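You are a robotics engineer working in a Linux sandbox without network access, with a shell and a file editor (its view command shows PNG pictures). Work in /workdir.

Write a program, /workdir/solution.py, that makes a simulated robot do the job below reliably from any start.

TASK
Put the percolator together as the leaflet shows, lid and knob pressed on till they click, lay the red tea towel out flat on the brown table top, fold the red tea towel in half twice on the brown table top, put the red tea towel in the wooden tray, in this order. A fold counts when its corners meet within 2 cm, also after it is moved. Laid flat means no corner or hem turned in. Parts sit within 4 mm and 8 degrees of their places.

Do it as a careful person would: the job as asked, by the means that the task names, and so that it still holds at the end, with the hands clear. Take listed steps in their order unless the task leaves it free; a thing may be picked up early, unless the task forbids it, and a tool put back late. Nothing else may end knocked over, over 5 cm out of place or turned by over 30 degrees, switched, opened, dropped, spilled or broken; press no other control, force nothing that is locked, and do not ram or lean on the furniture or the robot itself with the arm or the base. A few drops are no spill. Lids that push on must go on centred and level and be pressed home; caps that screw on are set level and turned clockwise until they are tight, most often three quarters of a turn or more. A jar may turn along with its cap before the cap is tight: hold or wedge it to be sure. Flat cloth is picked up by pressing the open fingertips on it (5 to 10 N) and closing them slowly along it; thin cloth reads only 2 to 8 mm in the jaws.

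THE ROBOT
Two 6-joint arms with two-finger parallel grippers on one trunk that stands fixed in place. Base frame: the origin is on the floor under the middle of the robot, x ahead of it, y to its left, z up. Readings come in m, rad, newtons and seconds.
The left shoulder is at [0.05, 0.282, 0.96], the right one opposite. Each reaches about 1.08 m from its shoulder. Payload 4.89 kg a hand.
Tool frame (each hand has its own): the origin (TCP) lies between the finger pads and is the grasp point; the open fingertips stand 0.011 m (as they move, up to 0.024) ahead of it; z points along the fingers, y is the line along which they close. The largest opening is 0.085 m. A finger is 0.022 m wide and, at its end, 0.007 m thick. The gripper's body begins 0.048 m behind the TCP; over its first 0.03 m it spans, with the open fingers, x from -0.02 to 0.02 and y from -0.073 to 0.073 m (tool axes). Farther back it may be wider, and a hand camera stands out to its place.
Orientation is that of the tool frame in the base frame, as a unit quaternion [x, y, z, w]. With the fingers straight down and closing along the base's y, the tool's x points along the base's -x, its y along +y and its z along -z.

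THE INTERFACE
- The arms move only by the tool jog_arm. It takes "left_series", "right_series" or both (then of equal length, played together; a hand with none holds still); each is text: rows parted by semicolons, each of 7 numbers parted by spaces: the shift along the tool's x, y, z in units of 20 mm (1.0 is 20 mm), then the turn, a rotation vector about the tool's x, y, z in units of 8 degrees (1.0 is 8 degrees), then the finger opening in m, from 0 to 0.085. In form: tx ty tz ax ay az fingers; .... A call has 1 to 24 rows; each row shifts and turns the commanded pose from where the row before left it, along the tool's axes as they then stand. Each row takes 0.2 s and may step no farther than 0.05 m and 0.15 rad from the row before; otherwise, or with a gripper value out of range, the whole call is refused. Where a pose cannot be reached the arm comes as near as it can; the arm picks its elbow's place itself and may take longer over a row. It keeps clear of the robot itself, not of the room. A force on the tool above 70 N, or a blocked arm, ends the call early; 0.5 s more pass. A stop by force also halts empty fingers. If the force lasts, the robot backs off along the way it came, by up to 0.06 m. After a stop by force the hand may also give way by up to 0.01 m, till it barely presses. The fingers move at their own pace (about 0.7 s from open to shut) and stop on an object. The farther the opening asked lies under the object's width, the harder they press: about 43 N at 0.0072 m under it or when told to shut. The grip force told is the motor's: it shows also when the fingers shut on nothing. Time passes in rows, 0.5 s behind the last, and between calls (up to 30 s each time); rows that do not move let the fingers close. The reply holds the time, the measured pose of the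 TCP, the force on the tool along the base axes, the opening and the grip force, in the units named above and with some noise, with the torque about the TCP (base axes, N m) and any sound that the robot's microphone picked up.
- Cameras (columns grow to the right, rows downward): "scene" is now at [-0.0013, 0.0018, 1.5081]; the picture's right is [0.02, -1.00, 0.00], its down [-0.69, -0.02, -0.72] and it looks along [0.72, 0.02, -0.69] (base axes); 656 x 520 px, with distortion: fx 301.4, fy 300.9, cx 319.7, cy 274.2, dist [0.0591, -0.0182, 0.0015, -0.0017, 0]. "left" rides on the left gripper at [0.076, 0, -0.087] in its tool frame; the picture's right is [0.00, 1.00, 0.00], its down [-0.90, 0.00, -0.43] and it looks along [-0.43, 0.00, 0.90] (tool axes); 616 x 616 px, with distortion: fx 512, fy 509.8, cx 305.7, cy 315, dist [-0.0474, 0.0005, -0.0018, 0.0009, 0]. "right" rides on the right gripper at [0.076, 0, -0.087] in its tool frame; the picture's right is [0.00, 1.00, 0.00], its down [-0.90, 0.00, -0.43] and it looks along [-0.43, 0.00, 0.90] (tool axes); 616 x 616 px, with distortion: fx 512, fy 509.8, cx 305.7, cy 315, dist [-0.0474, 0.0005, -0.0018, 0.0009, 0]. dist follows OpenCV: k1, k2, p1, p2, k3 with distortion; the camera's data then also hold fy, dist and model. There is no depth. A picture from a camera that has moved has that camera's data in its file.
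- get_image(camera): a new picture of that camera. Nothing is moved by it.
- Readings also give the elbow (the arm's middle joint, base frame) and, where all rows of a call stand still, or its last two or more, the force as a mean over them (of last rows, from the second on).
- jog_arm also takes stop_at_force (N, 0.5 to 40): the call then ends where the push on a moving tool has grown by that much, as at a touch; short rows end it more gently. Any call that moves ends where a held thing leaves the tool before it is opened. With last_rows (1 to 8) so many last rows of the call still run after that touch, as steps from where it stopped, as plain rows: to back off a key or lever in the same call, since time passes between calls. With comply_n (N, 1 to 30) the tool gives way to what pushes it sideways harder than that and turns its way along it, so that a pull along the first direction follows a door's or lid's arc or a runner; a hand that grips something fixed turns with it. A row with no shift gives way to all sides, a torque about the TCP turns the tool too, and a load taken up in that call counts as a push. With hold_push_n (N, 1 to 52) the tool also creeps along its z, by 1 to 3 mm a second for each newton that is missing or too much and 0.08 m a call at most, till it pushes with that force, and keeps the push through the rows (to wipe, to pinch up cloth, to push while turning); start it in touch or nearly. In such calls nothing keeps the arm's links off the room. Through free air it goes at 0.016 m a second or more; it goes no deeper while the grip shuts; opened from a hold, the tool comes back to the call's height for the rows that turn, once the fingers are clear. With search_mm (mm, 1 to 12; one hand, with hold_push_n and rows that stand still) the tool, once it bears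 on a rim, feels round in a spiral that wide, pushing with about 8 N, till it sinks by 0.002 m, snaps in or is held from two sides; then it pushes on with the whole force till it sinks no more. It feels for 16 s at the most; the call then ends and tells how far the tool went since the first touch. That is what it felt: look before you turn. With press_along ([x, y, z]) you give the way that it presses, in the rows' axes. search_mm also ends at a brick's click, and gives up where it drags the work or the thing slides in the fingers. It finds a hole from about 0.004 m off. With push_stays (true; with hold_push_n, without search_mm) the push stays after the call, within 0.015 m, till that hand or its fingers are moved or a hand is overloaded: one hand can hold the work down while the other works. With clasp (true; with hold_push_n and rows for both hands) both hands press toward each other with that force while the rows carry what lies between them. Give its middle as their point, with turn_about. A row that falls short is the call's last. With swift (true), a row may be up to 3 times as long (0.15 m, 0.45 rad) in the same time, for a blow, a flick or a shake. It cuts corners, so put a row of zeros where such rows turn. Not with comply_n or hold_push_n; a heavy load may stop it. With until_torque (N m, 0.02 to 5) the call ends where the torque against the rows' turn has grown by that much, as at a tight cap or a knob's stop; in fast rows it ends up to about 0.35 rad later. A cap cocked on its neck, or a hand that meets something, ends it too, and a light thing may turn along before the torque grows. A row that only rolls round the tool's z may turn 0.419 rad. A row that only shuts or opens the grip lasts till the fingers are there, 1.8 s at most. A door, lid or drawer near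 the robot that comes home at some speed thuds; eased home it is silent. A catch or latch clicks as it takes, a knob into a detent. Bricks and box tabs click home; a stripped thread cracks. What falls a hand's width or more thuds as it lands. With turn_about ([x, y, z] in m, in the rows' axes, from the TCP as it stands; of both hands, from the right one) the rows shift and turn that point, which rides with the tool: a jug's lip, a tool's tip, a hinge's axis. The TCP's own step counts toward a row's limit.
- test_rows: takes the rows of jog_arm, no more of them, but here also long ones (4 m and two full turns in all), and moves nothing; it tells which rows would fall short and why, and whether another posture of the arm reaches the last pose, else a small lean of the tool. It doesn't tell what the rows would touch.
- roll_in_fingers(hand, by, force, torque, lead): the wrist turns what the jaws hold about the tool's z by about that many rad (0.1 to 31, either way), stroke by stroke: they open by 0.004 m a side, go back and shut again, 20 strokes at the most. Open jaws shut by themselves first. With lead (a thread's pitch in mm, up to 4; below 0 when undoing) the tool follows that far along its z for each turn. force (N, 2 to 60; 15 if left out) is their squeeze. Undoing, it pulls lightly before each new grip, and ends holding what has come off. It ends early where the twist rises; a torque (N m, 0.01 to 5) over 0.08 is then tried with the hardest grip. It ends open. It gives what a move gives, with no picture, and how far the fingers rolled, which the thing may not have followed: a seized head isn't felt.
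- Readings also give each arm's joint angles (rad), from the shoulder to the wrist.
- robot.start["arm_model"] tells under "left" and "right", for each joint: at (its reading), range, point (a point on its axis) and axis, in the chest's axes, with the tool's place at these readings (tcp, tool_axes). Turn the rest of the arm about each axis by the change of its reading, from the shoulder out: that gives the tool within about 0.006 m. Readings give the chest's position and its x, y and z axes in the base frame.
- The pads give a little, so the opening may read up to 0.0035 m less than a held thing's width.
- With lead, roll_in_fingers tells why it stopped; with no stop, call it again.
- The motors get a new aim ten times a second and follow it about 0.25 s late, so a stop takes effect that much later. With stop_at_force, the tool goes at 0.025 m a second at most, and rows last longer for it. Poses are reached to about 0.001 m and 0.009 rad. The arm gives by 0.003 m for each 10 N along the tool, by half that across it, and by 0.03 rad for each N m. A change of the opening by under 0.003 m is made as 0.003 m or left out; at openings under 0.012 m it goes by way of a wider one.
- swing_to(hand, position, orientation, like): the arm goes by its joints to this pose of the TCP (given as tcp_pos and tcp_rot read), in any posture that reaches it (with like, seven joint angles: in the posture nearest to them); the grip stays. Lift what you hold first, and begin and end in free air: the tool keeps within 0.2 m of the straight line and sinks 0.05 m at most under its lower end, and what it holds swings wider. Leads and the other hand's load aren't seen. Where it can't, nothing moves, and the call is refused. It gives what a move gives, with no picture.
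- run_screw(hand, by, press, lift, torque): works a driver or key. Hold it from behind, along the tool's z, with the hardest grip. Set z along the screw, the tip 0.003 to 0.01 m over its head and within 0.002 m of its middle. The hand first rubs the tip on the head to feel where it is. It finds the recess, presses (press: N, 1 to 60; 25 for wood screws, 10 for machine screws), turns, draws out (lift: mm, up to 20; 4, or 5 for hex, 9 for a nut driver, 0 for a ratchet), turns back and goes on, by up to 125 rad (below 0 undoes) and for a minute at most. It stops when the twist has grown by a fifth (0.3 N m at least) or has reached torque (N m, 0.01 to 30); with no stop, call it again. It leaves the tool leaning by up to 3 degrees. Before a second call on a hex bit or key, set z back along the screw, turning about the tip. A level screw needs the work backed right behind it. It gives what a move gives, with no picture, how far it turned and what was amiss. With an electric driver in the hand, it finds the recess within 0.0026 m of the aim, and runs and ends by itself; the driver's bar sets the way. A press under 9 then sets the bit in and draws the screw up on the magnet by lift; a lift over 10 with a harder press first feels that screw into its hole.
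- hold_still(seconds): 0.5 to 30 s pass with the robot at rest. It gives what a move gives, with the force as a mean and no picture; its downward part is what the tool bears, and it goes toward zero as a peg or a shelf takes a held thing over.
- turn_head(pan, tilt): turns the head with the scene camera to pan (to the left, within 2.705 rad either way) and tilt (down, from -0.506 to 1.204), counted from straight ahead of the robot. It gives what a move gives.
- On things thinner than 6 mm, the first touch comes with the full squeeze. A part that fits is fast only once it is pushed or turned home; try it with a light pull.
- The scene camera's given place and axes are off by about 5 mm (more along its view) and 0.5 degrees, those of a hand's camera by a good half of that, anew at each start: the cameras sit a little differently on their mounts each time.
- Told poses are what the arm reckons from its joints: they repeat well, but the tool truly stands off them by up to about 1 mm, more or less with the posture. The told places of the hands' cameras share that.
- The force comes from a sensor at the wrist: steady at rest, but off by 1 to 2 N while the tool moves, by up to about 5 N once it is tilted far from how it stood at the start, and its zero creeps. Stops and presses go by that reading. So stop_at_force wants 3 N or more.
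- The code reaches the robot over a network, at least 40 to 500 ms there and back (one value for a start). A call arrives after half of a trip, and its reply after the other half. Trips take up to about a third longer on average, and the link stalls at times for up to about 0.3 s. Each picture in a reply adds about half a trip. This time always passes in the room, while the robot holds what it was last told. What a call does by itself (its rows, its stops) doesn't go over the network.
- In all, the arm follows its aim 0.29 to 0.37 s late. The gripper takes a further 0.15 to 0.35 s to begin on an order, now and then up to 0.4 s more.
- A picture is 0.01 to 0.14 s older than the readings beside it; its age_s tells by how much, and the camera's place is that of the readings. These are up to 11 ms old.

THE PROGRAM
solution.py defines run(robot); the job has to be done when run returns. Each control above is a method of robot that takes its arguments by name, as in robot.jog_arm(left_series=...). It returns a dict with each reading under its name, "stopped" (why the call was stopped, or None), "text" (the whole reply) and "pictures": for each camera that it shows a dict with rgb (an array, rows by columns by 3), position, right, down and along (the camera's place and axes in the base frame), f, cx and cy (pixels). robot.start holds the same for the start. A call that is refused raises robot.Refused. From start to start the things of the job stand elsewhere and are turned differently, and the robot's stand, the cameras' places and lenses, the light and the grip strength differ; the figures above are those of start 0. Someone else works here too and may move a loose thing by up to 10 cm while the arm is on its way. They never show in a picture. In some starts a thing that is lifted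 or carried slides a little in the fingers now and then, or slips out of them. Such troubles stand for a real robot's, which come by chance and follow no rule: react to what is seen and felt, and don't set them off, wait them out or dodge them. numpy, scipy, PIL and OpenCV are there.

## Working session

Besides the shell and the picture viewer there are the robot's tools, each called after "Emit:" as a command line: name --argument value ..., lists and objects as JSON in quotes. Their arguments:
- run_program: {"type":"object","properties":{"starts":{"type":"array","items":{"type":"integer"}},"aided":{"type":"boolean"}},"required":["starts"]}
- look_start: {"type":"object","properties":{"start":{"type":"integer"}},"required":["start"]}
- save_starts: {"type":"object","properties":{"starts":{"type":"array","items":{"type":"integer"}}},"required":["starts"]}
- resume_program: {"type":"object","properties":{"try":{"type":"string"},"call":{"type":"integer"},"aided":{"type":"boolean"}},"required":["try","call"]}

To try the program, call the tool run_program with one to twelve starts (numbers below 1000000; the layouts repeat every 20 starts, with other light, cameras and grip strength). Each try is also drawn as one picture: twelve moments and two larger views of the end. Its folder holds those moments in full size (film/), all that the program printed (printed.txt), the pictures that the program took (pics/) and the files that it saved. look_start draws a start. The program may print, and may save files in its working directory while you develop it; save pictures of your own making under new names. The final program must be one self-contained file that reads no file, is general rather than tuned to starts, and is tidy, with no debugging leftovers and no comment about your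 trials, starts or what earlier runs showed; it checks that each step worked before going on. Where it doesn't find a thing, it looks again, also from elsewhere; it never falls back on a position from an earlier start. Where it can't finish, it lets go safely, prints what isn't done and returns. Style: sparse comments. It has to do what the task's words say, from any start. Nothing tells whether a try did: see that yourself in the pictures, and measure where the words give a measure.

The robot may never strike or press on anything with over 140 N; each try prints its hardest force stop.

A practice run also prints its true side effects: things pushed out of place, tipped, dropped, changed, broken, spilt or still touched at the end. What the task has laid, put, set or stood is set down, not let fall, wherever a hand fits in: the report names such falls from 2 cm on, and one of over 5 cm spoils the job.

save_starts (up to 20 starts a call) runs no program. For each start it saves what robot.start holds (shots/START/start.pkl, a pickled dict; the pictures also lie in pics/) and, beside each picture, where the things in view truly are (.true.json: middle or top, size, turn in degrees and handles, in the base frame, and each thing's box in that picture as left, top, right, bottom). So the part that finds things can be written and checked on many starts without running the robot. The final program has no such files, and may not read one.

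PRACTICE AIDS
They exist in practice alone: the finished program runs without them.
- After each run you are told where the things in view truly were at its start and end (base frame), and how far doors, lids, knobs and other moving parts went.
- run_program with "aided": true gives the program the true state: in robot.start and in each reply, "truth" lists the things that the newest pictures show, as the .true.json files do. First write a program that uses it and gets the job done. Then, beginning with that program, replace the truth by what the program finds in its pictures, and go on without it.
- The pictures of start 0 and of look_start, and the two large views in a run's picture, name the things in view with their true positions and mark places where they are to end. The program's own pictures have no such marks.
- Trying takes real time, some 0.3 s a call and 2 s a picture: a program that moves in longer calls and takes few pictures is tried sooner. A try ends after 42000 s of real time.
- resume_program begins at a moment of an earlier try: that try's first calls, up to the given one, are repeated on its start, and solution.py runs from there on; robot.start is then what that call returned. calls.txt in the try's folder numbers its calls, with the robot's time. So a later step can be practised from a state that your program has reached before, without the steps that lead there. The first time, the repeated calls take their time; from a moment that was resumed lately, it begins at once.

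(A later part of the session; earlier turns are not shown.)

```bash
cd /workdir; cat src/a_geo.py src/b_eye.py src/d_rig.py
```

```text
"""Puts the percolator together, then spreads the tea towel, folds it twice and lays it in the tray."""
from collections import namedtuple

import cv2
import numpy as np
from scipy import ndimage as ndi
from scipy.spatial.transform import Rotation as Rot

TABLE, FRONT = 0.74, 0.6
X, Y, UP = np.eye(3)
DOWN = np.diag([-1.0, 1.0, -1.0])
OPEN = 0.085


class Trouble(Exception):
    pass


def norm(v):
    return np.linalg.norm(v, axis=-1)


def unit(v):
    v = np.asarray(v, float)
    return v / (norm(v)[..., None] + 1e-12)


def cross(a, b):
    return a[..., 0] * b[..., 1] - a[..., 1] * b[..., 0]


def left_of(v):
    return np.stack([-v[..., 1], v[..., 0]], -1)


def heading(v):
    return np.degrees(np.arctan2(v[1], v[0]))


def toward(degrees):
    a = np.radians(degrees)
    return np.stack([np.cos(a), np.sin(a)], -1)


def at(xy, height=0.0):
    return np.array([xy[0], xy[1], TABLE + height])


def turn(axis, degrees):
    return Rot.from_rotvec(np.radians(degrees) * unit(axis)).as_matrix()


def tool(yaw=0.0, lean=0.0, roll=0.0):
    """Fingers down, tipped by lean toward the heading yaw, and rolled about their own line."""
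    return turn(UP, yaw) @ turn(Y, -lean) @ turn(UP, roll) @ DOWN


def tip_ahead(width):
    return np.sqrt(0.0575 ** 2 - (width / 2 - 0.0055) ** 2) - 0.033


def tip_drop(R, width):
    """How far the lowest point of the rounded fingertips lies under the TCP."""
    return -R[2, 2] * (tip_ahead(width) - 0.004) + 0.004 + 0.007 * abs(R[2, 0]) + (width / 2 + 0.006) * abs(R[2, 1])


class Chain:
    """An arm's kinematics."""

    def __init__(self, model, chest):
        self.used = [i for i, a in enumerate(model["axis"]) if np.any(a)]
        self.zero, self.range, point, axis = (np.array(model[k], float)[self.used] for k in ("at", "range", "point", "axis"))
        self.point, self.axis = point + chest, unit(axis)
        self.tcp = np.array(model["tcp"]) + chest
        self.axes = Rot.from_matrix(np.array(model["tool_axes"]).T).as_matrix()

    def forward(self, q):
        R, t, points, axes = np.eye(3), np.zeros(3), [], []
        for T, p, a in zip(Rot.from_rotvec(self.axis * (q - self.zero)[:, None]).as_matrix(), self.point, self.axis):
            points.append(R @ p + t)
            axes.append(R @ a)
            t, R = t + R @ (p - T @ p), R @ T
        return R @ self.tcp + t, R @ self.axes, np.array(points), np.array(axes)

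    def solve(self, pos, R, q):
        """Joint angles near q for the pose, or None where it is out of reach or close to a singular posture."""
        for _ in range(25):
            p0, R0, points, axes = self.forward(q)
            miss = np.r_[pos - p0, 0.3 * Rot.from_matrix(R @ R0.T).as_rotvec()]
            J = np.vstack([np.cross(axes, p0 - points).T, 0.3 * axes.T])
            if norm(miss) < 5e-4:
                return q if abs(q[2]) > 0.3 and abs(np.sin(q[4])) > 0.3 else None
            step = np.linalg.solve(J.T @ J + 1e-4 * np.eye(len(q)), J.T @ miss)
            q = np.clip(q + step * min(1, 0.4 / np.abs(step).max()), self.range[:, 0] + 0.06, self.range[:, 1] - 0.06)
        return None


# Cameras

MOUNT_AT = np.array([0.0764, 0.0, -0.0868])
MOUNT = turn(Y, -25.48) @ turn(UP, 90)


def sample(image, uv):
    flat = uv.reshape(-1, 2).astype(np.float32)
    grid = np.pad(flat, ((0, -len(flat) % 512), (0, 0))).reshape(-1, 512, 2)
    out = cv2.remap(image, grid, None, cv2.INTER_LINEAR, borderMode=cv2.BORDER_REPLICATE)
    return out.reshape(-1, *image.shape[2:])[:len(flat)].reshape(*uv.shape[:-1], *image.shape[2:])


class View:
    def __init__(self, picture):
        self.rgb = np.ascontiguousarray(picture["rgb"])
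        self.pos = np.array(picture["position"], float)
        self.R = Rot.from_matrix(np.array([picture[k] for k in ("right", "down", "along")], float).T).as_matrix()
        self.K = np.array([[picture["f"], 0, picture["cx"]], [0, picture.get("fy", picture["f"]), picture["cy"]], [0, 0, 1.0]])
        self.dist = np.array(picture.get("dist", np.zeros(5)), float)
        self.tone = cv2.GaussianBlur(np.sqrt(self.rgb.astype(np.float32) + 4), (0, 0), 0.8)
        self.mask = np.pad(np.full(np.subtract(self.rgb.shape[:2], 6), 255, np.uint8), 3)

    def project(self, points):
        c = (np.asarray(points, float) - self.pos) @ self.R
        x, y = (np.clip(c[..., i] / np.maximum(c[..., 2], 1e-3), -1.7, 1.7) for i in (0, 1))
        k1, k2, p1, p2, k3 = self.dist
        r = x * x + y * y
        near = np.minimum(r, 2.5)
        gain = 1 + near * (k1 + near * (k2 + near * k3))
        u, v = x * gain + 2 * p1 * x * y + p2 * (r + 2 * x * x), y * gain + p1 * (r + 2 * y * y) + 2 * p2 * x * y
        return np.stack([self.K[0, 0] * u + self.K[0, 2], self.K[1, 1] * v + self.K[1, 2]], -1)

    def sees(self, uv):
        return sample(self.mask, uv) > 200

    def hide(self, points, margin=0):
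        hull = cv2.convexHull(self.project(points).round().astype(np.int32))
        cv2.fillConvexPoly(self.mask, hull, 0)
        if margin:
            cv2.polylines(self.mask, [hull], True, 0, 2 * margin)

    def normals(self, points, tangents):
        uv = self.project(points)
        return uv, -left_of(unit(self.project(points + 1e-4 * tangents) - uv))

    def steps(self, uv, normals, polarity, span=0.7):
        d = sample(self.tone, uv + normals * span) - sample(self.tone, uv - normals * span)
        return np.where(polarity == 0, np.sqrt((d * d).mean(-1)), np.maximum(0, polarity * d.mean(-1)))


def fit_edges(view, model, guess, spread, reaches=(5, 3, 1.5, 1.5)):
    """Moves a model's edges (points, tangents, polarities) onto the picture's; gives its parameters and the share found."""
    x, spread, share = np.array(guess, float), np.array(spread, float), 0.0
    for reach in reaches:
        points, tangents, polarity = model(x)
        uv, n = view.normals(points, tangents)
        off = np.arange(-reach - 0.5, reach + 0.51, 0.5)
        s = view.steps(uv[:, None] + off[:, None] * n[:, None], n[:, None], polarity[:, None])
        peak = (s[:, 1:-1] >= s[:, :-2]) & (s[:, 1:-1] > s[:, 2:])
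        i, k = np.arange(len(s)), (peak * s[:, 1:-1] * np.exp(-0.5 * (off[1:-1] / reach) ** 2)).argmax(1) + 1
        before, top, after = s[i, k - 1], s[i, k], s[i, k + 1]
        seen = view.sees(uv)
        good = seen & peak[i, k - 1] & (top > 0.2)
        if good.sum() < 8:
            return x, 0.0
        aim = uv + (off[k] + 0.25 * good * (before - after) / np.minimum(before - 2 * top + after, -1e-6))[:, None] * n

        def miss(y):
            return ((view.project(model(y)[0]) - aim) * n).sum(1)

        J = np.stack([(miss(x + e * 1e-3) - miss(x)) * 1e3 for e in np.diag(spread)], 1)
        for _ in range(6):
            r = miss(x)
            w = good * np.minimum(top, 0.8) / (1 + (r / (0.35 * reach)) ** 2) ** 2
            x = x - spread * np.linalg.solve(J.T @ (J * w[:, None]) + np.eye(len(x)), J.T @ (w * r) + (x - guess) / spread)
        share = (good & (np.abs(miss(x)) < 1.0)).sum() / max(seen.sum(), 0.4 * len(seen))
    return x, share


def pad_edges():
    """The edges of the open finger pads, in the tool frame."""
    face, joint, back, near, far, tip, heel, nose = 0.0425, 0.04397, 0.04909, 0.011, -0.01086, 0.01093, -0.0265, 0.00913
    lines = [((near, joint, -0.0245), (near, joint, 0.004), -1, 16), ((near, back, 0.004), (near, back, -0.0245), 0, 16),
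             ((far, face, -0.0245), (far, face, 0.004), 1, 16), ((-0.005, face, tip), (0.005, face, tip), 1, 8),
             ((near, 0.048, heel), (near, 0.045, heel), -1, 8), ((0.01, 0.0435, nose), (0.01, 0.048, nose), 0, 8)]
    rows = [(*(p * [1, side, 1]), *(unit(np.subtract(b, a)) * [1, side, 1]), polarity * side)
            for side in (1, -1) for a, b, polarity, count in lines for p in np.linspace(a, b, count)]
    return np.array(rows)[:, :3], np.array(rows)[:, 3:6], np.array(rows)[:, 6]


def camera_seat(picture):
    """Where the hand's camera truly sits on the tool, from where it sees the open pads; None if they don't show well."""
    view = View(picture)
    view.pos, view.R = MOUNT_AT, MOUNT
    points, tangents, polarity = pad_edges()
    grid = np.arange(-0.0108, 0.011, 0.0006)
    shifts = np.stack(np.meshgrid(grid, grid, grid[::2]), -1).reshape(-1, 3)
    _, n = view.normals(points, tangents)
    score = np.minimum(view.steps(view.project(points[::3] + shifts[:, None]), n[::3], polarity[::3], 2.0), 1.2).mean(1)
    x, share = fit_edges(view, lambda y: (Rot.from_rotvec(y[3:]).apply(points) + y[:3], tangents, polarity),
                         np.r_[shifts[score.argmax()], 0, -0.0032, 0], [0.01] * 3 + [0.005] * 3)
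    back = turn(Y, -0.18) @ Rot.from_rotvec(-x[3:]).as_matrix()
    return (back @ (MOUNT_AT - x[:3]), back @ MOUNT) if share > 0.75 else None


def box(xs, ys, zs):
    return np.array([(x, y, z) for x in xs for y in ys for z in zs])


def hand_view(picture, seat, width):
    view = View(picture)
    view.tool_R = view.R @ MOUNT.T
    view.tool_pos = view.pos - view.tool_R @ MOUNT_AT
    view.pos, view.R = view.tool_pos + view.tool_R @ seat[0], view.tool_R @ seat[1]
    y, tip = width / 2, tip_ahead(width)
    pad = box((-0.011, 0.011), (y, y + 0.0066), (tip - 0.002, tip - 0.038))
    link = np.vstack([box((-0.007, 0.007), (y + 0.006, y + 0.013), [tip - 0.007]),
                      box((-0.013, 0.013), (y + 0.002, y + 0.016), (tip - 0.036, tip - 0.07))])
    knuckle = np.vstack([box((-0.014, 0.014), (y + 0.01, y + 0.033), [tip - 0.045]), box((-0.014, 0.014), (y + 0.01, 0.07), [-0.058])])
    for side in (1, -1):
        for piece in (pad, link, knuckle):
            view.hide(view.tool_pos + (piece * [1, side, 1]) @ view.tool_R.T, 4)
    return view


def chroma(rgb, blur=1.0):
    x = np.log(cv2.GaussianBlur(rgb.astype(np.float32), (0, 0), blur) + 4)
    return x[..., 0] - x[..., 1], x[..., 1] - x[..., 2], x.mean(2)


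# Moving the robot

def axes_of(angles):
    return Rot.from_rotvec(angles[:3], degrees=True).as_matrix() @ tool(angles[3])


class Rig:
    def __init__(self, robot):
        self.robot, self.reply, self.snaps = robot, robot.start, 0
        self.left, self.right = Hand(self, "left"), Hand(self, "right")

    def play(self, paths, **options):
        """Sends rows of (place, axes, opening) for one hand or both; True if nothing stopped them."""
        last = {hand: (hand.pos, hand.R) for hand in paths}
        count = len(next(iter(paths.values())))
        size = int(np.ceil(count / np.ceil(count / 24)))
        for first in range(0, count, size):
            series = {}
            for hand, path in paths.items():
                rows = []
                for pos, R, hand.asked in path[first:first + size]:
                    pos0, R0 = last[hand]
                    spin = Rot.from_matrix(R0.T @ R).as_rotvec(degrees=True)
                    rows.append(" ".join("%.5f" % v for v in (*(R0.T @ (pos - pos0) / 0.02), *(spin / 8), hand.asked)))
                    last[hand] = pos, R
                series[hand.name + "_series"] = "; ".join(rows)
            self.reply = self.robot.jog_arm(**series, **options)
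            self.snaps += "snap" in self.reply["text"]
            if self.reply["stopped"] or "out of reach" in self.reply["text"]:
                return False
        return True

    def glide(self, routes, speed=0.22, ease=0.4, **options):
        """Leads the hands together through their waypoints (place, axes, opening); what is None or left out stays."""
        knots = {}
        for hand, route in routes.items():
            knots[hand] = [(hand.pos, hand.R, hand.asked)]
            for stop in route:
                knots[hand].append(tuple(old if new is None else new for old, new in zip(knots[hand][-1], (*stop, None, None))))
        poses = {hand: np.array([np.r_[pos, hand.angles(pos, R)] for pos, R, _ in k]) for hand, k in knots.items()}
        steps = np.diff(list(poses.values()), axis=1)
        legs = np.maximum(norm(steps[..., :3]) / speed, (norm(steps[..., 3:6]) + np.abs(steps[..., 6])) / 40).max(0) + 1e-3
        count = int(np.ceil((legs.sum() + ease) / 0.2))
        pace = np.minimum(1, np.minimum(np.arange(count) + 0.5, count - 0.5 - np.arange(count)) * 0.2 / max(ease, 1e-3))
        pace = pace if pace.sum() * 0.2 >= legs.sum() else np.ones(count)
        along = np.interp(np.cumsum(pace) / pace.sum() * legs.sum(), np.r_[0, np.cumsum(legs)], np.arange(len(legs) + 1))
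        paths = {hand: [] for hand in routes}
        for hand, k in poses.items():
            for s in along:
                i = min(int(s), len(legs) - 1)
                x = k[i] + (k[i + 1] - k[i]) * (s - i)
                paths[hand].append((x[:3], axes_of(x[3:]), knots[hand][i + 1][2]))
        return self.play(paths, **options)

    def wait(self, seconds=0.5):
        self.reply = self.robot.hold_still(seconds=seconds)

    def scene(self):
        return View(self.robot.get_image(camera="scene")["pictures"]["scene"])


class Hand:
    def __init__(self, rig, name):
        self.rig, self.name, self.asked = rig, name, OPEN
        self.side = 1 if name == "left" else -1
        self.chain = Chain(rig.reply["arm_model"][name], np.array(rig.reply["chest position"]))
        self.seat = camera_seat(rig.reply["pictures"][name])

    def reading(self, key):
        return np.array(self.rig.reply[self.name + "_" + key], float)

    pos = property(lambda self: self.reading("tcp_pos"))
    R = property(lambda self: Rot.from_quat(self.reading("tcp_rot")).as_matrix())
    width = property(lambda self: float(self.reading("width")))
    force = property(lambda self: self.reading("contact_force"))

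    def look(self):
        picture = self.rig.robot.get_image(camera=self.name)["pictures"][self.name]
        if self.seat is None and self.width > OPEN - 0.001:
            self.seat = camera_seat(picture)
        return hand_view(picture, self.seat or (MOUNT_AT, MOUNT), self.width)

    def bearing(self, xy):
        return heading(np.asarray(xy[:2]) - self.chain.point[0, :2])

    def angles(self, pos, R):
        """The axes as a tilt (rotation vector) after a yaw, in degrees; the yaw is counted the way the wrist gets there."""
        tilt = Rot.align_vectors([R[:, 2]], [-UP])[0]
        middle = self.bearing(pos) + 10 * self.side
        return np.r_[tilt.as_rotvec(degrees=True), middle + (heading(tilt.inv().apply(-R[:, 0])) - middle + 180) % 360 - 180]

    def reaches(self, *poses):
        q = self.reading("joint angles")[self.chain.used]
        for pos, R in poses:
            roll = self.side * (self.angles(pos, R)[3] - self.bearing(pos)) - 10
            q = self.chain.solve(pos, R, np.r_[q[:5], np.radians(roll)])
            if q is None or abs(roll) > 168:
                return False
        return True

    def leaning(self, pos, R):
        """The pose, with the fingers tipped away from the shoulder as far as the reach asks."""
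        axis = np.r_[-left_of(toward(self.bearing(pos))), 0]
        tipped = [turn(axis, lean) @ R for lean in range(0, 50, 8)]
        return pos, next((T for T in tipped if self.reaches((pos, T))), tipped[-1])

    def move(self, *route, **options):
        return self.rig.glide({self: route}, **options)

    def shift(self, by, **options):
        return self.move((self.pos + by,), **options)

    def settle(self, pos, R):
        self.move((pos, R), speed=0.12)
        if norm(self.pos - pos) > 0.0012:
            self.move((pos, R), speed=0.12, ease=0.2)

    def feel(self, pos, speed=0.025, force=4):
        """Goes straight toward pos; True if it got there without a touch."""
        return self.move((pos,), speed=speed, ease=0, stop_at_force=force)

    def bear(self, force):
        """Rises or sinks a little, till the wrist reads this upward force; True if it does."""
        for _ in range(3):
            extra = self.force[2] - force
            if abs(extra) < 1.2:
                break
            self.shift(UP * 0.00055 * extra, speed=0.03, ease=0.2)
        return abs(self.force[2] - force) < 1.5

    def grip(self, width):
        self.rig.play({self: [(self.pos, self.R, width)]})
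        return self.width
```

```bash
cd /workdir; cat src/c_parts.py src/e_pot.py
```

```text
# The percolator's parts as the cameras see them

# rings: (radius, height, polarity, whole); walls: (radius, height) at both ends; paint: (radius, height) of a plain ring
Shape = namedtuple("Shape", "name colour radius top rings walls paint")
POT = Shape("pot", "blue", 0.05, 0.125, [(0.043, 0.125, 0, True), (0.0398, 0.125, -1, True), (0.05, 0.0, 0, False)],
            [(0.0497, 0.005, 0.0433, 0.12)], (0.036, 0.118))
STEM = Shape("pump stem", "grey", 0.025, 0.116, [(0.025, 0.0035, 1, True), (0.01, 0.061, 0, True), (0.0038, 0.1152, 0, True)],
             [(0.004, 0.072, 0.004, 0.112)], (0.017, 0.004))
BASKET = Shape("basket", "grey", 0.029, 0.038, [(0.029, 0.038, 1, True), (0.0263, 0.038, -1, True), (0.007, 0.037, 1, True),
                                                (0.0044, 0.037, -1, True), (0.029, 0.0, 0, False)], [], (0.02, 0.03))
DISC = Shape("spreader disc", "grey", 0.03, 0.014, [(0.0297, 0.0033, 1, True), (0.008, 0.014, 0, True), (0.0044, 0.014, -1, True)],
             [], (0.026, 0.003))
LID = Shape("lid", "blue", 0.045, 0.029, [(0.0445, 0.0094, 0, True), (0.009, 0.029, 0, True)], [], (0.033, 0.013))
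KNOB = Shape("knob", "green", 0.015, 0.026, [(0.015, 0.023, 1, True), (0.015, 0.0, 0, False)], [(0.015, 0.003, 0.015, 0.02)],
             (0.008, 0.024))
PARTS = [STEM, BASKET, DISC, LID, KNOB]
Pose = namedtuple("Pose", "foot axis share")


def edges_of(shape, foot, axis, eye, density=1.0):
    """The edges of a round thing that show from the eye; foot may be an array of places."""
    foot = np.asarray(foot, float)[..., None, :]
    u = unit(eye - foot - ((eye - foot) @ axis)[..., None] * axis)
    v = np.cross(axis, u)
    points, tangents, polarity = [], [], []
    for radius, height, sign, whole in shape.rings:
        count = int(density * (12 + 1100 * radius))
        a = (np.linspace(0, 2 * np.pi, count, endpoint=False) if whole else np.linspace(-1.1, 1.1, count // 2))[:, None]
        points.append(foot + height * axis + radius * (np.cos(a) * u + np.sin(a) * v))
        tangents.append(np.cos(a) * v - np.sin(a) * u)
        polarity += [sign] * len(a)
    for r0, h0, r1, h1 in shape.walls:
        t = np.linspace(0, 1, int(8 * density))[:, None]
        radius, height = r0 + (r1 - r0) * t, h0 + (h1 - h0) * t
        slant = np.clip((r0 + (r1 - r0) / (h1 - h0) * ((eye - foot) @ axis - h0)) / ((eye - foot) * u).sum(-1), -0.9, 0.9)[..., None]
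        for side in (1, -1):
            points.append(foot + height * axis + radius * (slant * u + side * np.sqrt(1 - slant ** 2) * v))
            tangents.append(np.broadcast_to(axis, points[-1].shape))
            polarity += [0] * len(t)
    return np.concatenate(points, -2), np.concatenate(tangents, -2), np.array(polarity)


def fit_shape(view, shape, foot, axis=UP, shift=0.004, lift=0.0006, tilt=1e-4, reaches=(5, 3, 1.5, 1.5)):
    top = foot + shape.top * axis

    def pose(x):
        leaning = Rot.from_rotvec([x[3], x[4], 0]).apply(axis)
        return top + x[:3] - shape.top * leaning, leaning

    x, share = fit_edges(view, lambda y: edges_of(shape, *pose(y), view.pos), np.zeros(5), [shift, shift, lift, tilt, tilt], reaches)
    return Pose(*pose(x), share)


def edge_scores(view, shape, feet, axis=UP, span=1.5):
    points, tangents, polarity = edges_of(shape, feet, axis, view.pos, 0.5)
    uv, n = view.normals(points, tangents)
    seen = view.sees(uv)
    return (np.minimum(view.steps(uv, n, polarity, span), 1.0) * seen).sum(-1) / np.maximum(seen.sum(-1), 0.6 * seen.shape[-1])


def painted(view, colour):
    red, yellow, _ = chroma(view.rgb, 1.5)
    if colour == "blue":
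        return (red + yellow < -0.25).astype(np.float32)
    pale = (np.abs(yellow) < 0.22) & (red > -0.3)
    return (pale & (red < (0.04 if colour == "green" else 0.22))).astype(np.float32)


def best_fit(view, shape, feet, gap, tries=3, span=1.5, axis=UP, **freedom):
    """Fits the shape from the most promising of these places."""
    best = Pose(np.zeros(3), UP, 0.0)
    scores = edge_scores(view, shape, feet, axis, span) if len(feet) else np.zeros(1)
    for _ in range(tries):
        if scores.max() < 0.2:
            break
        foot = feet[scores.argmax()]
        best = max(best, fit_shape(view, shape, foot, axis, **freedom), key=lambda p: p.share)
        scores = scores * (norm(feet - foot) > gap)
    return best


def grid(xs, ys, zs, step):
    return np.stack(np.meshgrid(*(np.arange(lo, hi + 1e-6, step) for lo, hi in (xs, ys, zs))), -1).reshape(-1, 3)


def find_on_table(view, shape, xs, ys, height=0.0):
    step = np.clip(0.006 * (view.pos[2] - TABLE - height - shape.top), 0.001, 0.0025)
    feet = grid(xs, ys, [TABLE + height] * 2, step)
    uv = view.project(feet[:, None] + np.c_[shape.paint[0] * toward(np.arange(0, 360, 45)), np.full(8, shape.paint[1])])
    seen = view.sees(uv)
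    feet = feet[(sample(painted(view, shape.colour), uv) * seen).sum(1) > np.maximum(0.7 * seen.sum(1), 2.5)]
    return best_fit(view, shape, feet, 0.005, 5)


# Putting the percolator together

# grip: the width held; opening: the jaws before and after; tips: the fingertips' height over the part's foot;
# entry, seat: the height of its foot over the table where it meets its place and where it is home
Job = namedtuple("Job", "shape grip opening tips entry seat clicks")
JOBS = [Job(STEM, 0.008, 0.03, 0.092, 0.012, 0.004, False), Job(BASKET, 0.014, 0.026, 0.0292, 0.120, 0.065, False),
        Job(DISC, 0.016, 0.034, 0.005, 0.120, 0.103, False), Job(LID, 0.018, 0.038, 0.0195, 0.125, 0.1186, True),
        Job(KNOB, 0.03, 0.048, 0.010, 0.1476, 0.137, True)]
LID_SEAT = JOBS[3].seat


def hand_balls(width):
    """The hand as balls (x, y, z, radius) in the tool frame."""
    y, tip = width / 2, tip_ahead(width)
    half = [(x, y + 0.004, z, 0.006) for x in (-0.006, 0.006) for z in (tip - 0.006, tip - 0.018)]
    half += [(0, y + 0.006, tip - 0.035, 0.014), (0, y + 0.018, tip - 0.052, 0.018), (0, 0.053, -0.065, 0.02), (0, 0.02, -0.068, 0.022)]
    middle = [(0, 0, -0.11, 0.045), (0, 0, -0.16, 0.045), (0.045, 0, -0.1, 0.02), (0.08, 0.012, -0.095, 0.022), (0.08, -0.012, -0.095, 0.022)]
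    return np.array(half + [(x, -y, z, r) for x, y, z, r in half] + middle)


def clearance(pos, R, width, posts):
    """The least gap between the hand and upright posts (x, y, radius, height)."""
    balls, posts = hand_balls(width), np.array(posts)
    centres = (pos + balls[:, :3] @ R.T)[:, None]
    beside, above = norm(centres[..., :2] - posts[:, :2]) - posts[:, 2], centres[..., 2] - TABLE - posts[:, 3]
    return (np.hypot(np.maximum(beside, 0), np.maximum(above, 0)) - balls[:, 3:]).min()


def spout_heading(view, foot):
    red, yellow, light = chroma(view.rgb)
    dark = ((light < np.median(light) - 0.3) & (np.abs(red) < 0.2) & (np.abs(yellow) < 0.2)).astype(np.float32)
    body = View.__new__(View)
    body.__dict__.update(view.__dict__, mask=view.mask.copy())
    body.hide(np.array([foot + [*(r * toward(a)), h] for a in range(0, 360, 15) for r, h in ((0.05, 0), (0.043, 0.125))]), 2)
    angles = np.arange(0, 360, 2)
    score = 0
    for image, outline in ((painted(view, "blue"), [(0.062, 0.078), (0.068, 0.088), (0.074, 0.1), (0.078, 0.11)]),
                           (dark, [(-0.058, 0.11), (-0.07, 0.11), (-0.078, 0.1), (-0.078, 0.08), (-0.078, 0.06), (-0.068, 0.04)])):
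        uv = view.project(np.stack([foot + np.c_[r * toward(angles), np.full(len(angles), h)] for r, h in outline], 1))
        score = score + ((sample(image, uv) - 0.3) * body.sees(uv)).mean(1)
    return angles[ndi.gaussian_filter1d(score, 2, mode="wrap").argmax()]


def right_edge(view):
    """Where the table ends on the right: the wood's grain runs along y, so the first sharp change along y is its edge."""
    ys = np.arange(-0.36, -0.66, -0.002)
    uv = view.project(np.stack([*np.meshgrid(np.arange(0.66, 0.92, 0.004), ys), np.full((len(ys), 65), TABLE)], -1))
    tone, seen = sample(view.tone, uv), view.sees(uv)
    both = seen[3:] & seen[:-3]
    share = (both & (norm(tone[3:] - tone[:-3]) > 0.5)).sum(1) / np.maximum(both.sum(1), 15)
    ends = np.flatnonzero((share > 0.7) | (both.sum(1) < 15))
    return ys[ends[0] if len(ends) else -1]


class Assembly:
    def __init__(self, rig):
        self.rig, self.hand = rig, rig.right
        self.places, self.spout, self.stem_off, self.done = {}, 0.0, np.zeros(3), []

    def pot_posts(self):
        pot = self.places[POT.name][:2]
        return [(*pot, 0.05, 0.135), (*pot, 0.016, 0.165 if KNOB in self.done else 0.135)] + [
            (*(pot + r * toward(self.spout)), 0.014, 0.122) for r in (-0.078, -0.06, 0.06, 0.078)]

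    def posts(self, without):
        return self.pot_posts() + [(*self.places[s.name][:2], s.radius, s.top) for s in PARTS if s is not without and s not in self.done]

    def travel(self, pos, R, width=None, height=0.2):
        hand = self.hand
        z = max(TABLE + height, min(hand.pos[2], pos[2]))
        return hand.move((np.r_[hand.pos[:2], max(z, hand.pos[2])],), (np.r_[pos[:2], max(z, pos[2])], R, width), (pos,))

    def locate(self, view, shape, span=None):
        """Finds a thing on the table, anywhere or within span of its last place, and notes where it stands."""
        xs, ys = ((0.62, 1.05), (-0.6, 0.3)) if span is None else self.places[shape.name][:2, None] + [-span, span]
        lidded = shape is POT and LID in self.done
        found = find_on_table(view, LID if lidded else shape, xs, ys, LID_SEAT * lidded)
        log("locate", shape.name, span, found.foot, round(found.share, 2))
        if found.share < (0.64 if span is None else 0.58):
            return None
        self.places[shape.name] = at(found.foot)
        if shape is POT and span is None:
            self.spout = spout_heading(view, at(found.foot))
        return found.foot - UP * LID_SEAT * lidded

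    def survey(self, wanted):
        """Looks over the table from one place after another; gives the wanted things that it doesn't find."""
        missing = list(wanted)
        spots = [(0.7, -0.3, 0), (0.83, -0.3, 10), (0.82, -0.05, 10), (0.7, -0.04, 0), (0.7, 0.14, 0), (0.7, -0.46, 0),
                 (0.84, -0.46, 10), (0.76, -0.18, 5)]
        if wanted[0].name in self.places:
            x, y = self.places[wanted[0].name][:2]
            spots.insert(0, (np.clip(x - 0.03, 0.68, 0.84), y, 3))
        for x, y, lean in spots:
            self.travel(at((x, y), 0.31), tool(0, lean), OPEN if self.hand.asked > 0 else None)
            view = self.hand.look()
            missing = [shape for shape in missing if self.locate(view, shape) is None]
            if not missing:
                break
        return missing

    def find(self, *wanted):
        missing = self.survey(wanted)
        if missing:
            raise Trouble("the %s was not found standing on the table" % missing[0].name)

    def held_at(self, job, foot, R):
        return foot + UP * (job.tips + tip_drop(R, job.grip))

    def plan(self, job):
        """The tool's axes for taking the part and for setting it in the pot."""
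        hand, foot, pot = self.hand, self.places[job.shape.name], self.places[POT.name]
        options = []
        for lean in (10, 18, 26, 34):
            for swing in (0, 20, -20, 40, -40, 60, -60, 80, -80, 100, -100):
                R = tool(hand.bearing(foot) + swing, lean)
                gap = min(clearance(self.held_at(job, foot, R) + UP * h, R, job.opening, self.posts(job.shape)) for h in (0, 0.03, 0.06))
                options.append((lean / 10 + abs(swing) / 50 + 400 * max(0, 0.015 - gap), lean, R))
        for _, lean, R in sorted(options, key=lambda o: o[0]):
            over = tool(hand.bearing(pot), lean)
            if hand.reaches((self.held_at(job, foot, R), R), (self.held_at(job, foot + UP * 0.17, R), R),
                            (self.held_at(job, pot + UP * (max(job.entry, 0.125) + 0.05), over), over)):
                return R, over
        raise Trouble("the %s is out of reach" % job.shape.name)

    def take(self, job):
        """Grips the part; gives the axes to carry it with and its pose in the tool, or None."""
        hand, shape = self.hand, job.shape
        R, over = self.plan(job)
        self.travel(at(self.places[shape.name], shape.top + 0.045), R, job.opening)
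        foot = self.locate(hand.look(), shape, 0.02)
        if foot is None:
            return None
        grasp = self.held_at(job, foot, R)
        hand.settle(np.r_[grasp[:2], TABLE + shape.top + 0.004 + tip_drop(R, job.opening)], R)
        hand.feel(grasp)
        log("down", (hand.pos - grasp) * 1000, hand.force)
        if norm(hand.pos - grasp) < 0.003 and abs(hand.grip(0) - job.grip) < 0.005:
            return over, Pose(hand.R.T @ (foot - hand.pos), hand.R.T @ UP, 1.0)
        hand.grip(job.opening)
        return None

    def in_hand(self, view, shape, held):
        """The part's pose in the tool as the picture shows it, for it may have slid."""
        plain = shape._replace(rings=[(r, h, 0, whole) for r, h, _, whole in shape.rings])
        best = held._replace(share=0.5)
        for slant in (0, 5, -5, 11, -11):
            T = turn(Y, slant)
            feet = view.tool_pos + (T @ held.foot + grid((-0.006, 0.006), (0, 0), (-0.003, 0.009), 0.001)) @ view.tool_R.T
            found = best_fit(view, plain, feet, 0.002, axis=view.tool_R @ T @ held.axis, shift=0.002, lift=0.002, tilt=0.04)
            if found.share > best.share:
                best = Pose(view.tool_R.T @ (found.foot - view.tool_pos), view.tool_R.T @ found.axis, found.share)
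            if best.share > 0.62:
                break
        log("held", (best.foot - held.foot) * 1000, np.degrees(best.axis - held.axis), round(best.share, 2))
        return best

    def press(self, push):
        hand = self.hand
        self.rig.play({hand: [(hand.pos, hand.R, 0)] * 5}, hold_push_n=push, press_along=list(-hand.R[2]))
        log("press", push, hand.pos, hand.force, hand.width)

    def insert(self, job, R, held):
        """Brings the held part to its seat; False if it left the fingers on the way."""
        hand, shape = self.hand, job.shape
        for nudge in (0 * X, 0 * X, X, -X, Y, -Y):
            for _ in range(3):
                over = self.places[POT.name] + UP * (max(job.entry, 0.125) + 0.045) - R @ held.foot
                self.travel(over, R, height=over[2] - TABLE)
                if abs(hand.width - job.grip) > 0.005:
                    return False
                view = hand.look()
                held = self.in_hand(view, shape, held)
                view.hide(edges_of(shape, view.tool_pos + view.tool_R @ held.foot, view.tool_R @ held.axis, view.pos)[0], 3)
                pot = self.locate(view, POT, 0.012)
                if pot is not None:
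                    break
                self.find(POT)
            else:
                raise Trouble("the pot was not found")
            upright = Rot.align_vectors([UP], [R @ held.axis])[0].as_matrix() @ R
            base = pot + 0.002 * nudge + self.stem_off * (shape in (BASKET, DISC)) - upright @ held.foot
            hand.settle(base + UP * (job.entry + 0.005), upright)
            rest, snaps = hand.force[2], self.rig.snaps
            if hand.feel(base + UP * max(job.entry - 0.006, job.seat - 0.004), 0.01) and job.entry - job.seat > 0.003:
                hand.feel(base + UP * (job.seat - 0.005), 0.02)
            log("in", (hand.pos - base) * 1000, hand.force)
            if abs(hand.width - job.grip) > 0.005:
                return False
            if job.clicks:
                self.press(20)
            if self.rig.snaps > snaps or hand.pos[2] - base[2] < job.seat + (0.004 if job.clicks else 0.008):
                for push in (35, 46) * job.clicks:
                    if self.rig.snaps == snaps:
                        self.press(push)
                hand.bear(rest + 1)
                hand.grip(job.grip + 0.008)
                hand.move((at(hand.pos, max(0.125, job.seat + shape.top) + 0.06),))
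                if job.clicks and self.rig.snaps == snaps:
                    self.push_home(job)
                return True
            hand.bear(rest)
        raise Trouble("the %s would not go into its place" % shape.name)

    def push_home(self, job):
        """Presses on the part's top with the shut fingers."""
        hand, pot = self.hand, self.places[POT.name]
        R = tool(hand.bearing(pot), 10)
        top = at(pot, job.seat + job.shape.top + tip_drop(R, 0)) - R[:, 2] * [1, 1, 0] * tip_ahead(0)
        hand.move((top + UP * 0.015, R, 0))
        rest = hand.force[2]
        hand.feel(top - UP * 0.005)
        self.press(52)
        hand.bear(rest)
        hand.move((hand.pos + UP * 0.04, None, job.opening))

    def seated(self, job):
        """Looks whether the part sits in its place."""
        view, shape = self.hand.look(), job.shape
        pot = self.places[POT.name]
        if not job.clicks:
            pot = fit_shape(view, POT, pot, lift=0.002).foot
        found = best_fit(view, shape, grid(*(pot[:2, None] + [-0.005, 0.005]), [pot[2] + job.seat] * 2, 0.0007), 0.002, lift=0.001)
        off = (found.foot - pot) * [1, 1, 0]
        log("seated", (found.foot - pot) * 1000, round(found.share, 2), TRUTH(shape))
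        if shape in (STEM, BASKET) and found.share > 0.45:
            self.stem_off = off
        return found.share > (0.35 if shape is STEM else 0.5) and norm(off) < 0.005

    def fit(self, job):
        for _ in range(5):
            taken = self.take(job)
            if taken and self.insert(job, *taken):
                if self.seated(job) or self.survey([job.shape]):
                    return
            else:
                self.hand.move((at(self.hand.pos, 0.22), None, job.opening))
                self.find(job.shape, POT)
        raise Trouble("the %s is not in its place" % job.shape.name)

    def run(self):
        self.find(POT, *PARTS)
        for job in JOBS:
            log("==", job.shape.name)
            self.fit(job)
            self.done.append(job.shape)

    def slide(self, goal):
        """Leads the finished percolator over the table by its knob, with a light pull that also tries the knob and the lid."""
        hand, job = self.hand, JOBS[-1]
        for _ in range(4):
            pot = self.places[POT.name]
            R = next((R for R in (tool(hand.bearing(pot), lean) for lean in (10, 18, 26))
                      if hand.reaches((at(pot, 0.24), R), (at(goal, 0.24), R))), tool(hand.bearing(pot), 34))
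            self.travel(at(pot, 0.215), R, job.opening, 0.215)
            pot = self.locate(hand.look(), POT, 0.02)
            if pot is None:
                self.find(POT)
                continue
            grasp = self.held_at(job, pot + UP * job.seat, R)
            hand.settle(grasp + UP * 0.022, R)
            hand.feel(grasp)
            rest = hand.force[2]
            fast = abs(hand.grip(0) - job.grip) < 0.005 and hand.bear(rest - 2.5)
            log("pull", fast, hand.force, (hand.pos - grasp) * 1000)
            if fast:
                hand.shift(at(goal) - at(pot), speed=0.07)
                self.places[POT.name] = at(pot + hand.pos - grasp)
                log("slid", hand.force, (hand.pos - grasp) * 1000)
            else:
                hand.feel(grasp - UP * 0.003)
            hand.bear(rest + 1)
            hand.grip(job.opening)
            hand.move((at(hand.pos, 0.215),))
            if not fast:
                self.push_home(job)
            elif self.locate(hand.look(), POT, 0.01) is not None and self.seated(job) and norm(self.places[POT.name] - at(goal)) < 0.015:
                return
        raise Trouble("the percolator's lid and knob don't hold")

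    def make_room(self):
        """Sets the percolator aside; gives the place where it stood."""
        home = self.places[POT.name]
        self.travel(at((0.74, -0.46), 0.31), tool(), OPEN)
        edge = right_edge(self.hand.look())
        log("edge", edge)
        self.slide((min(home[0], 0.85), min(home[1], max(edge + 0.075, -0.46))))
        return home
```

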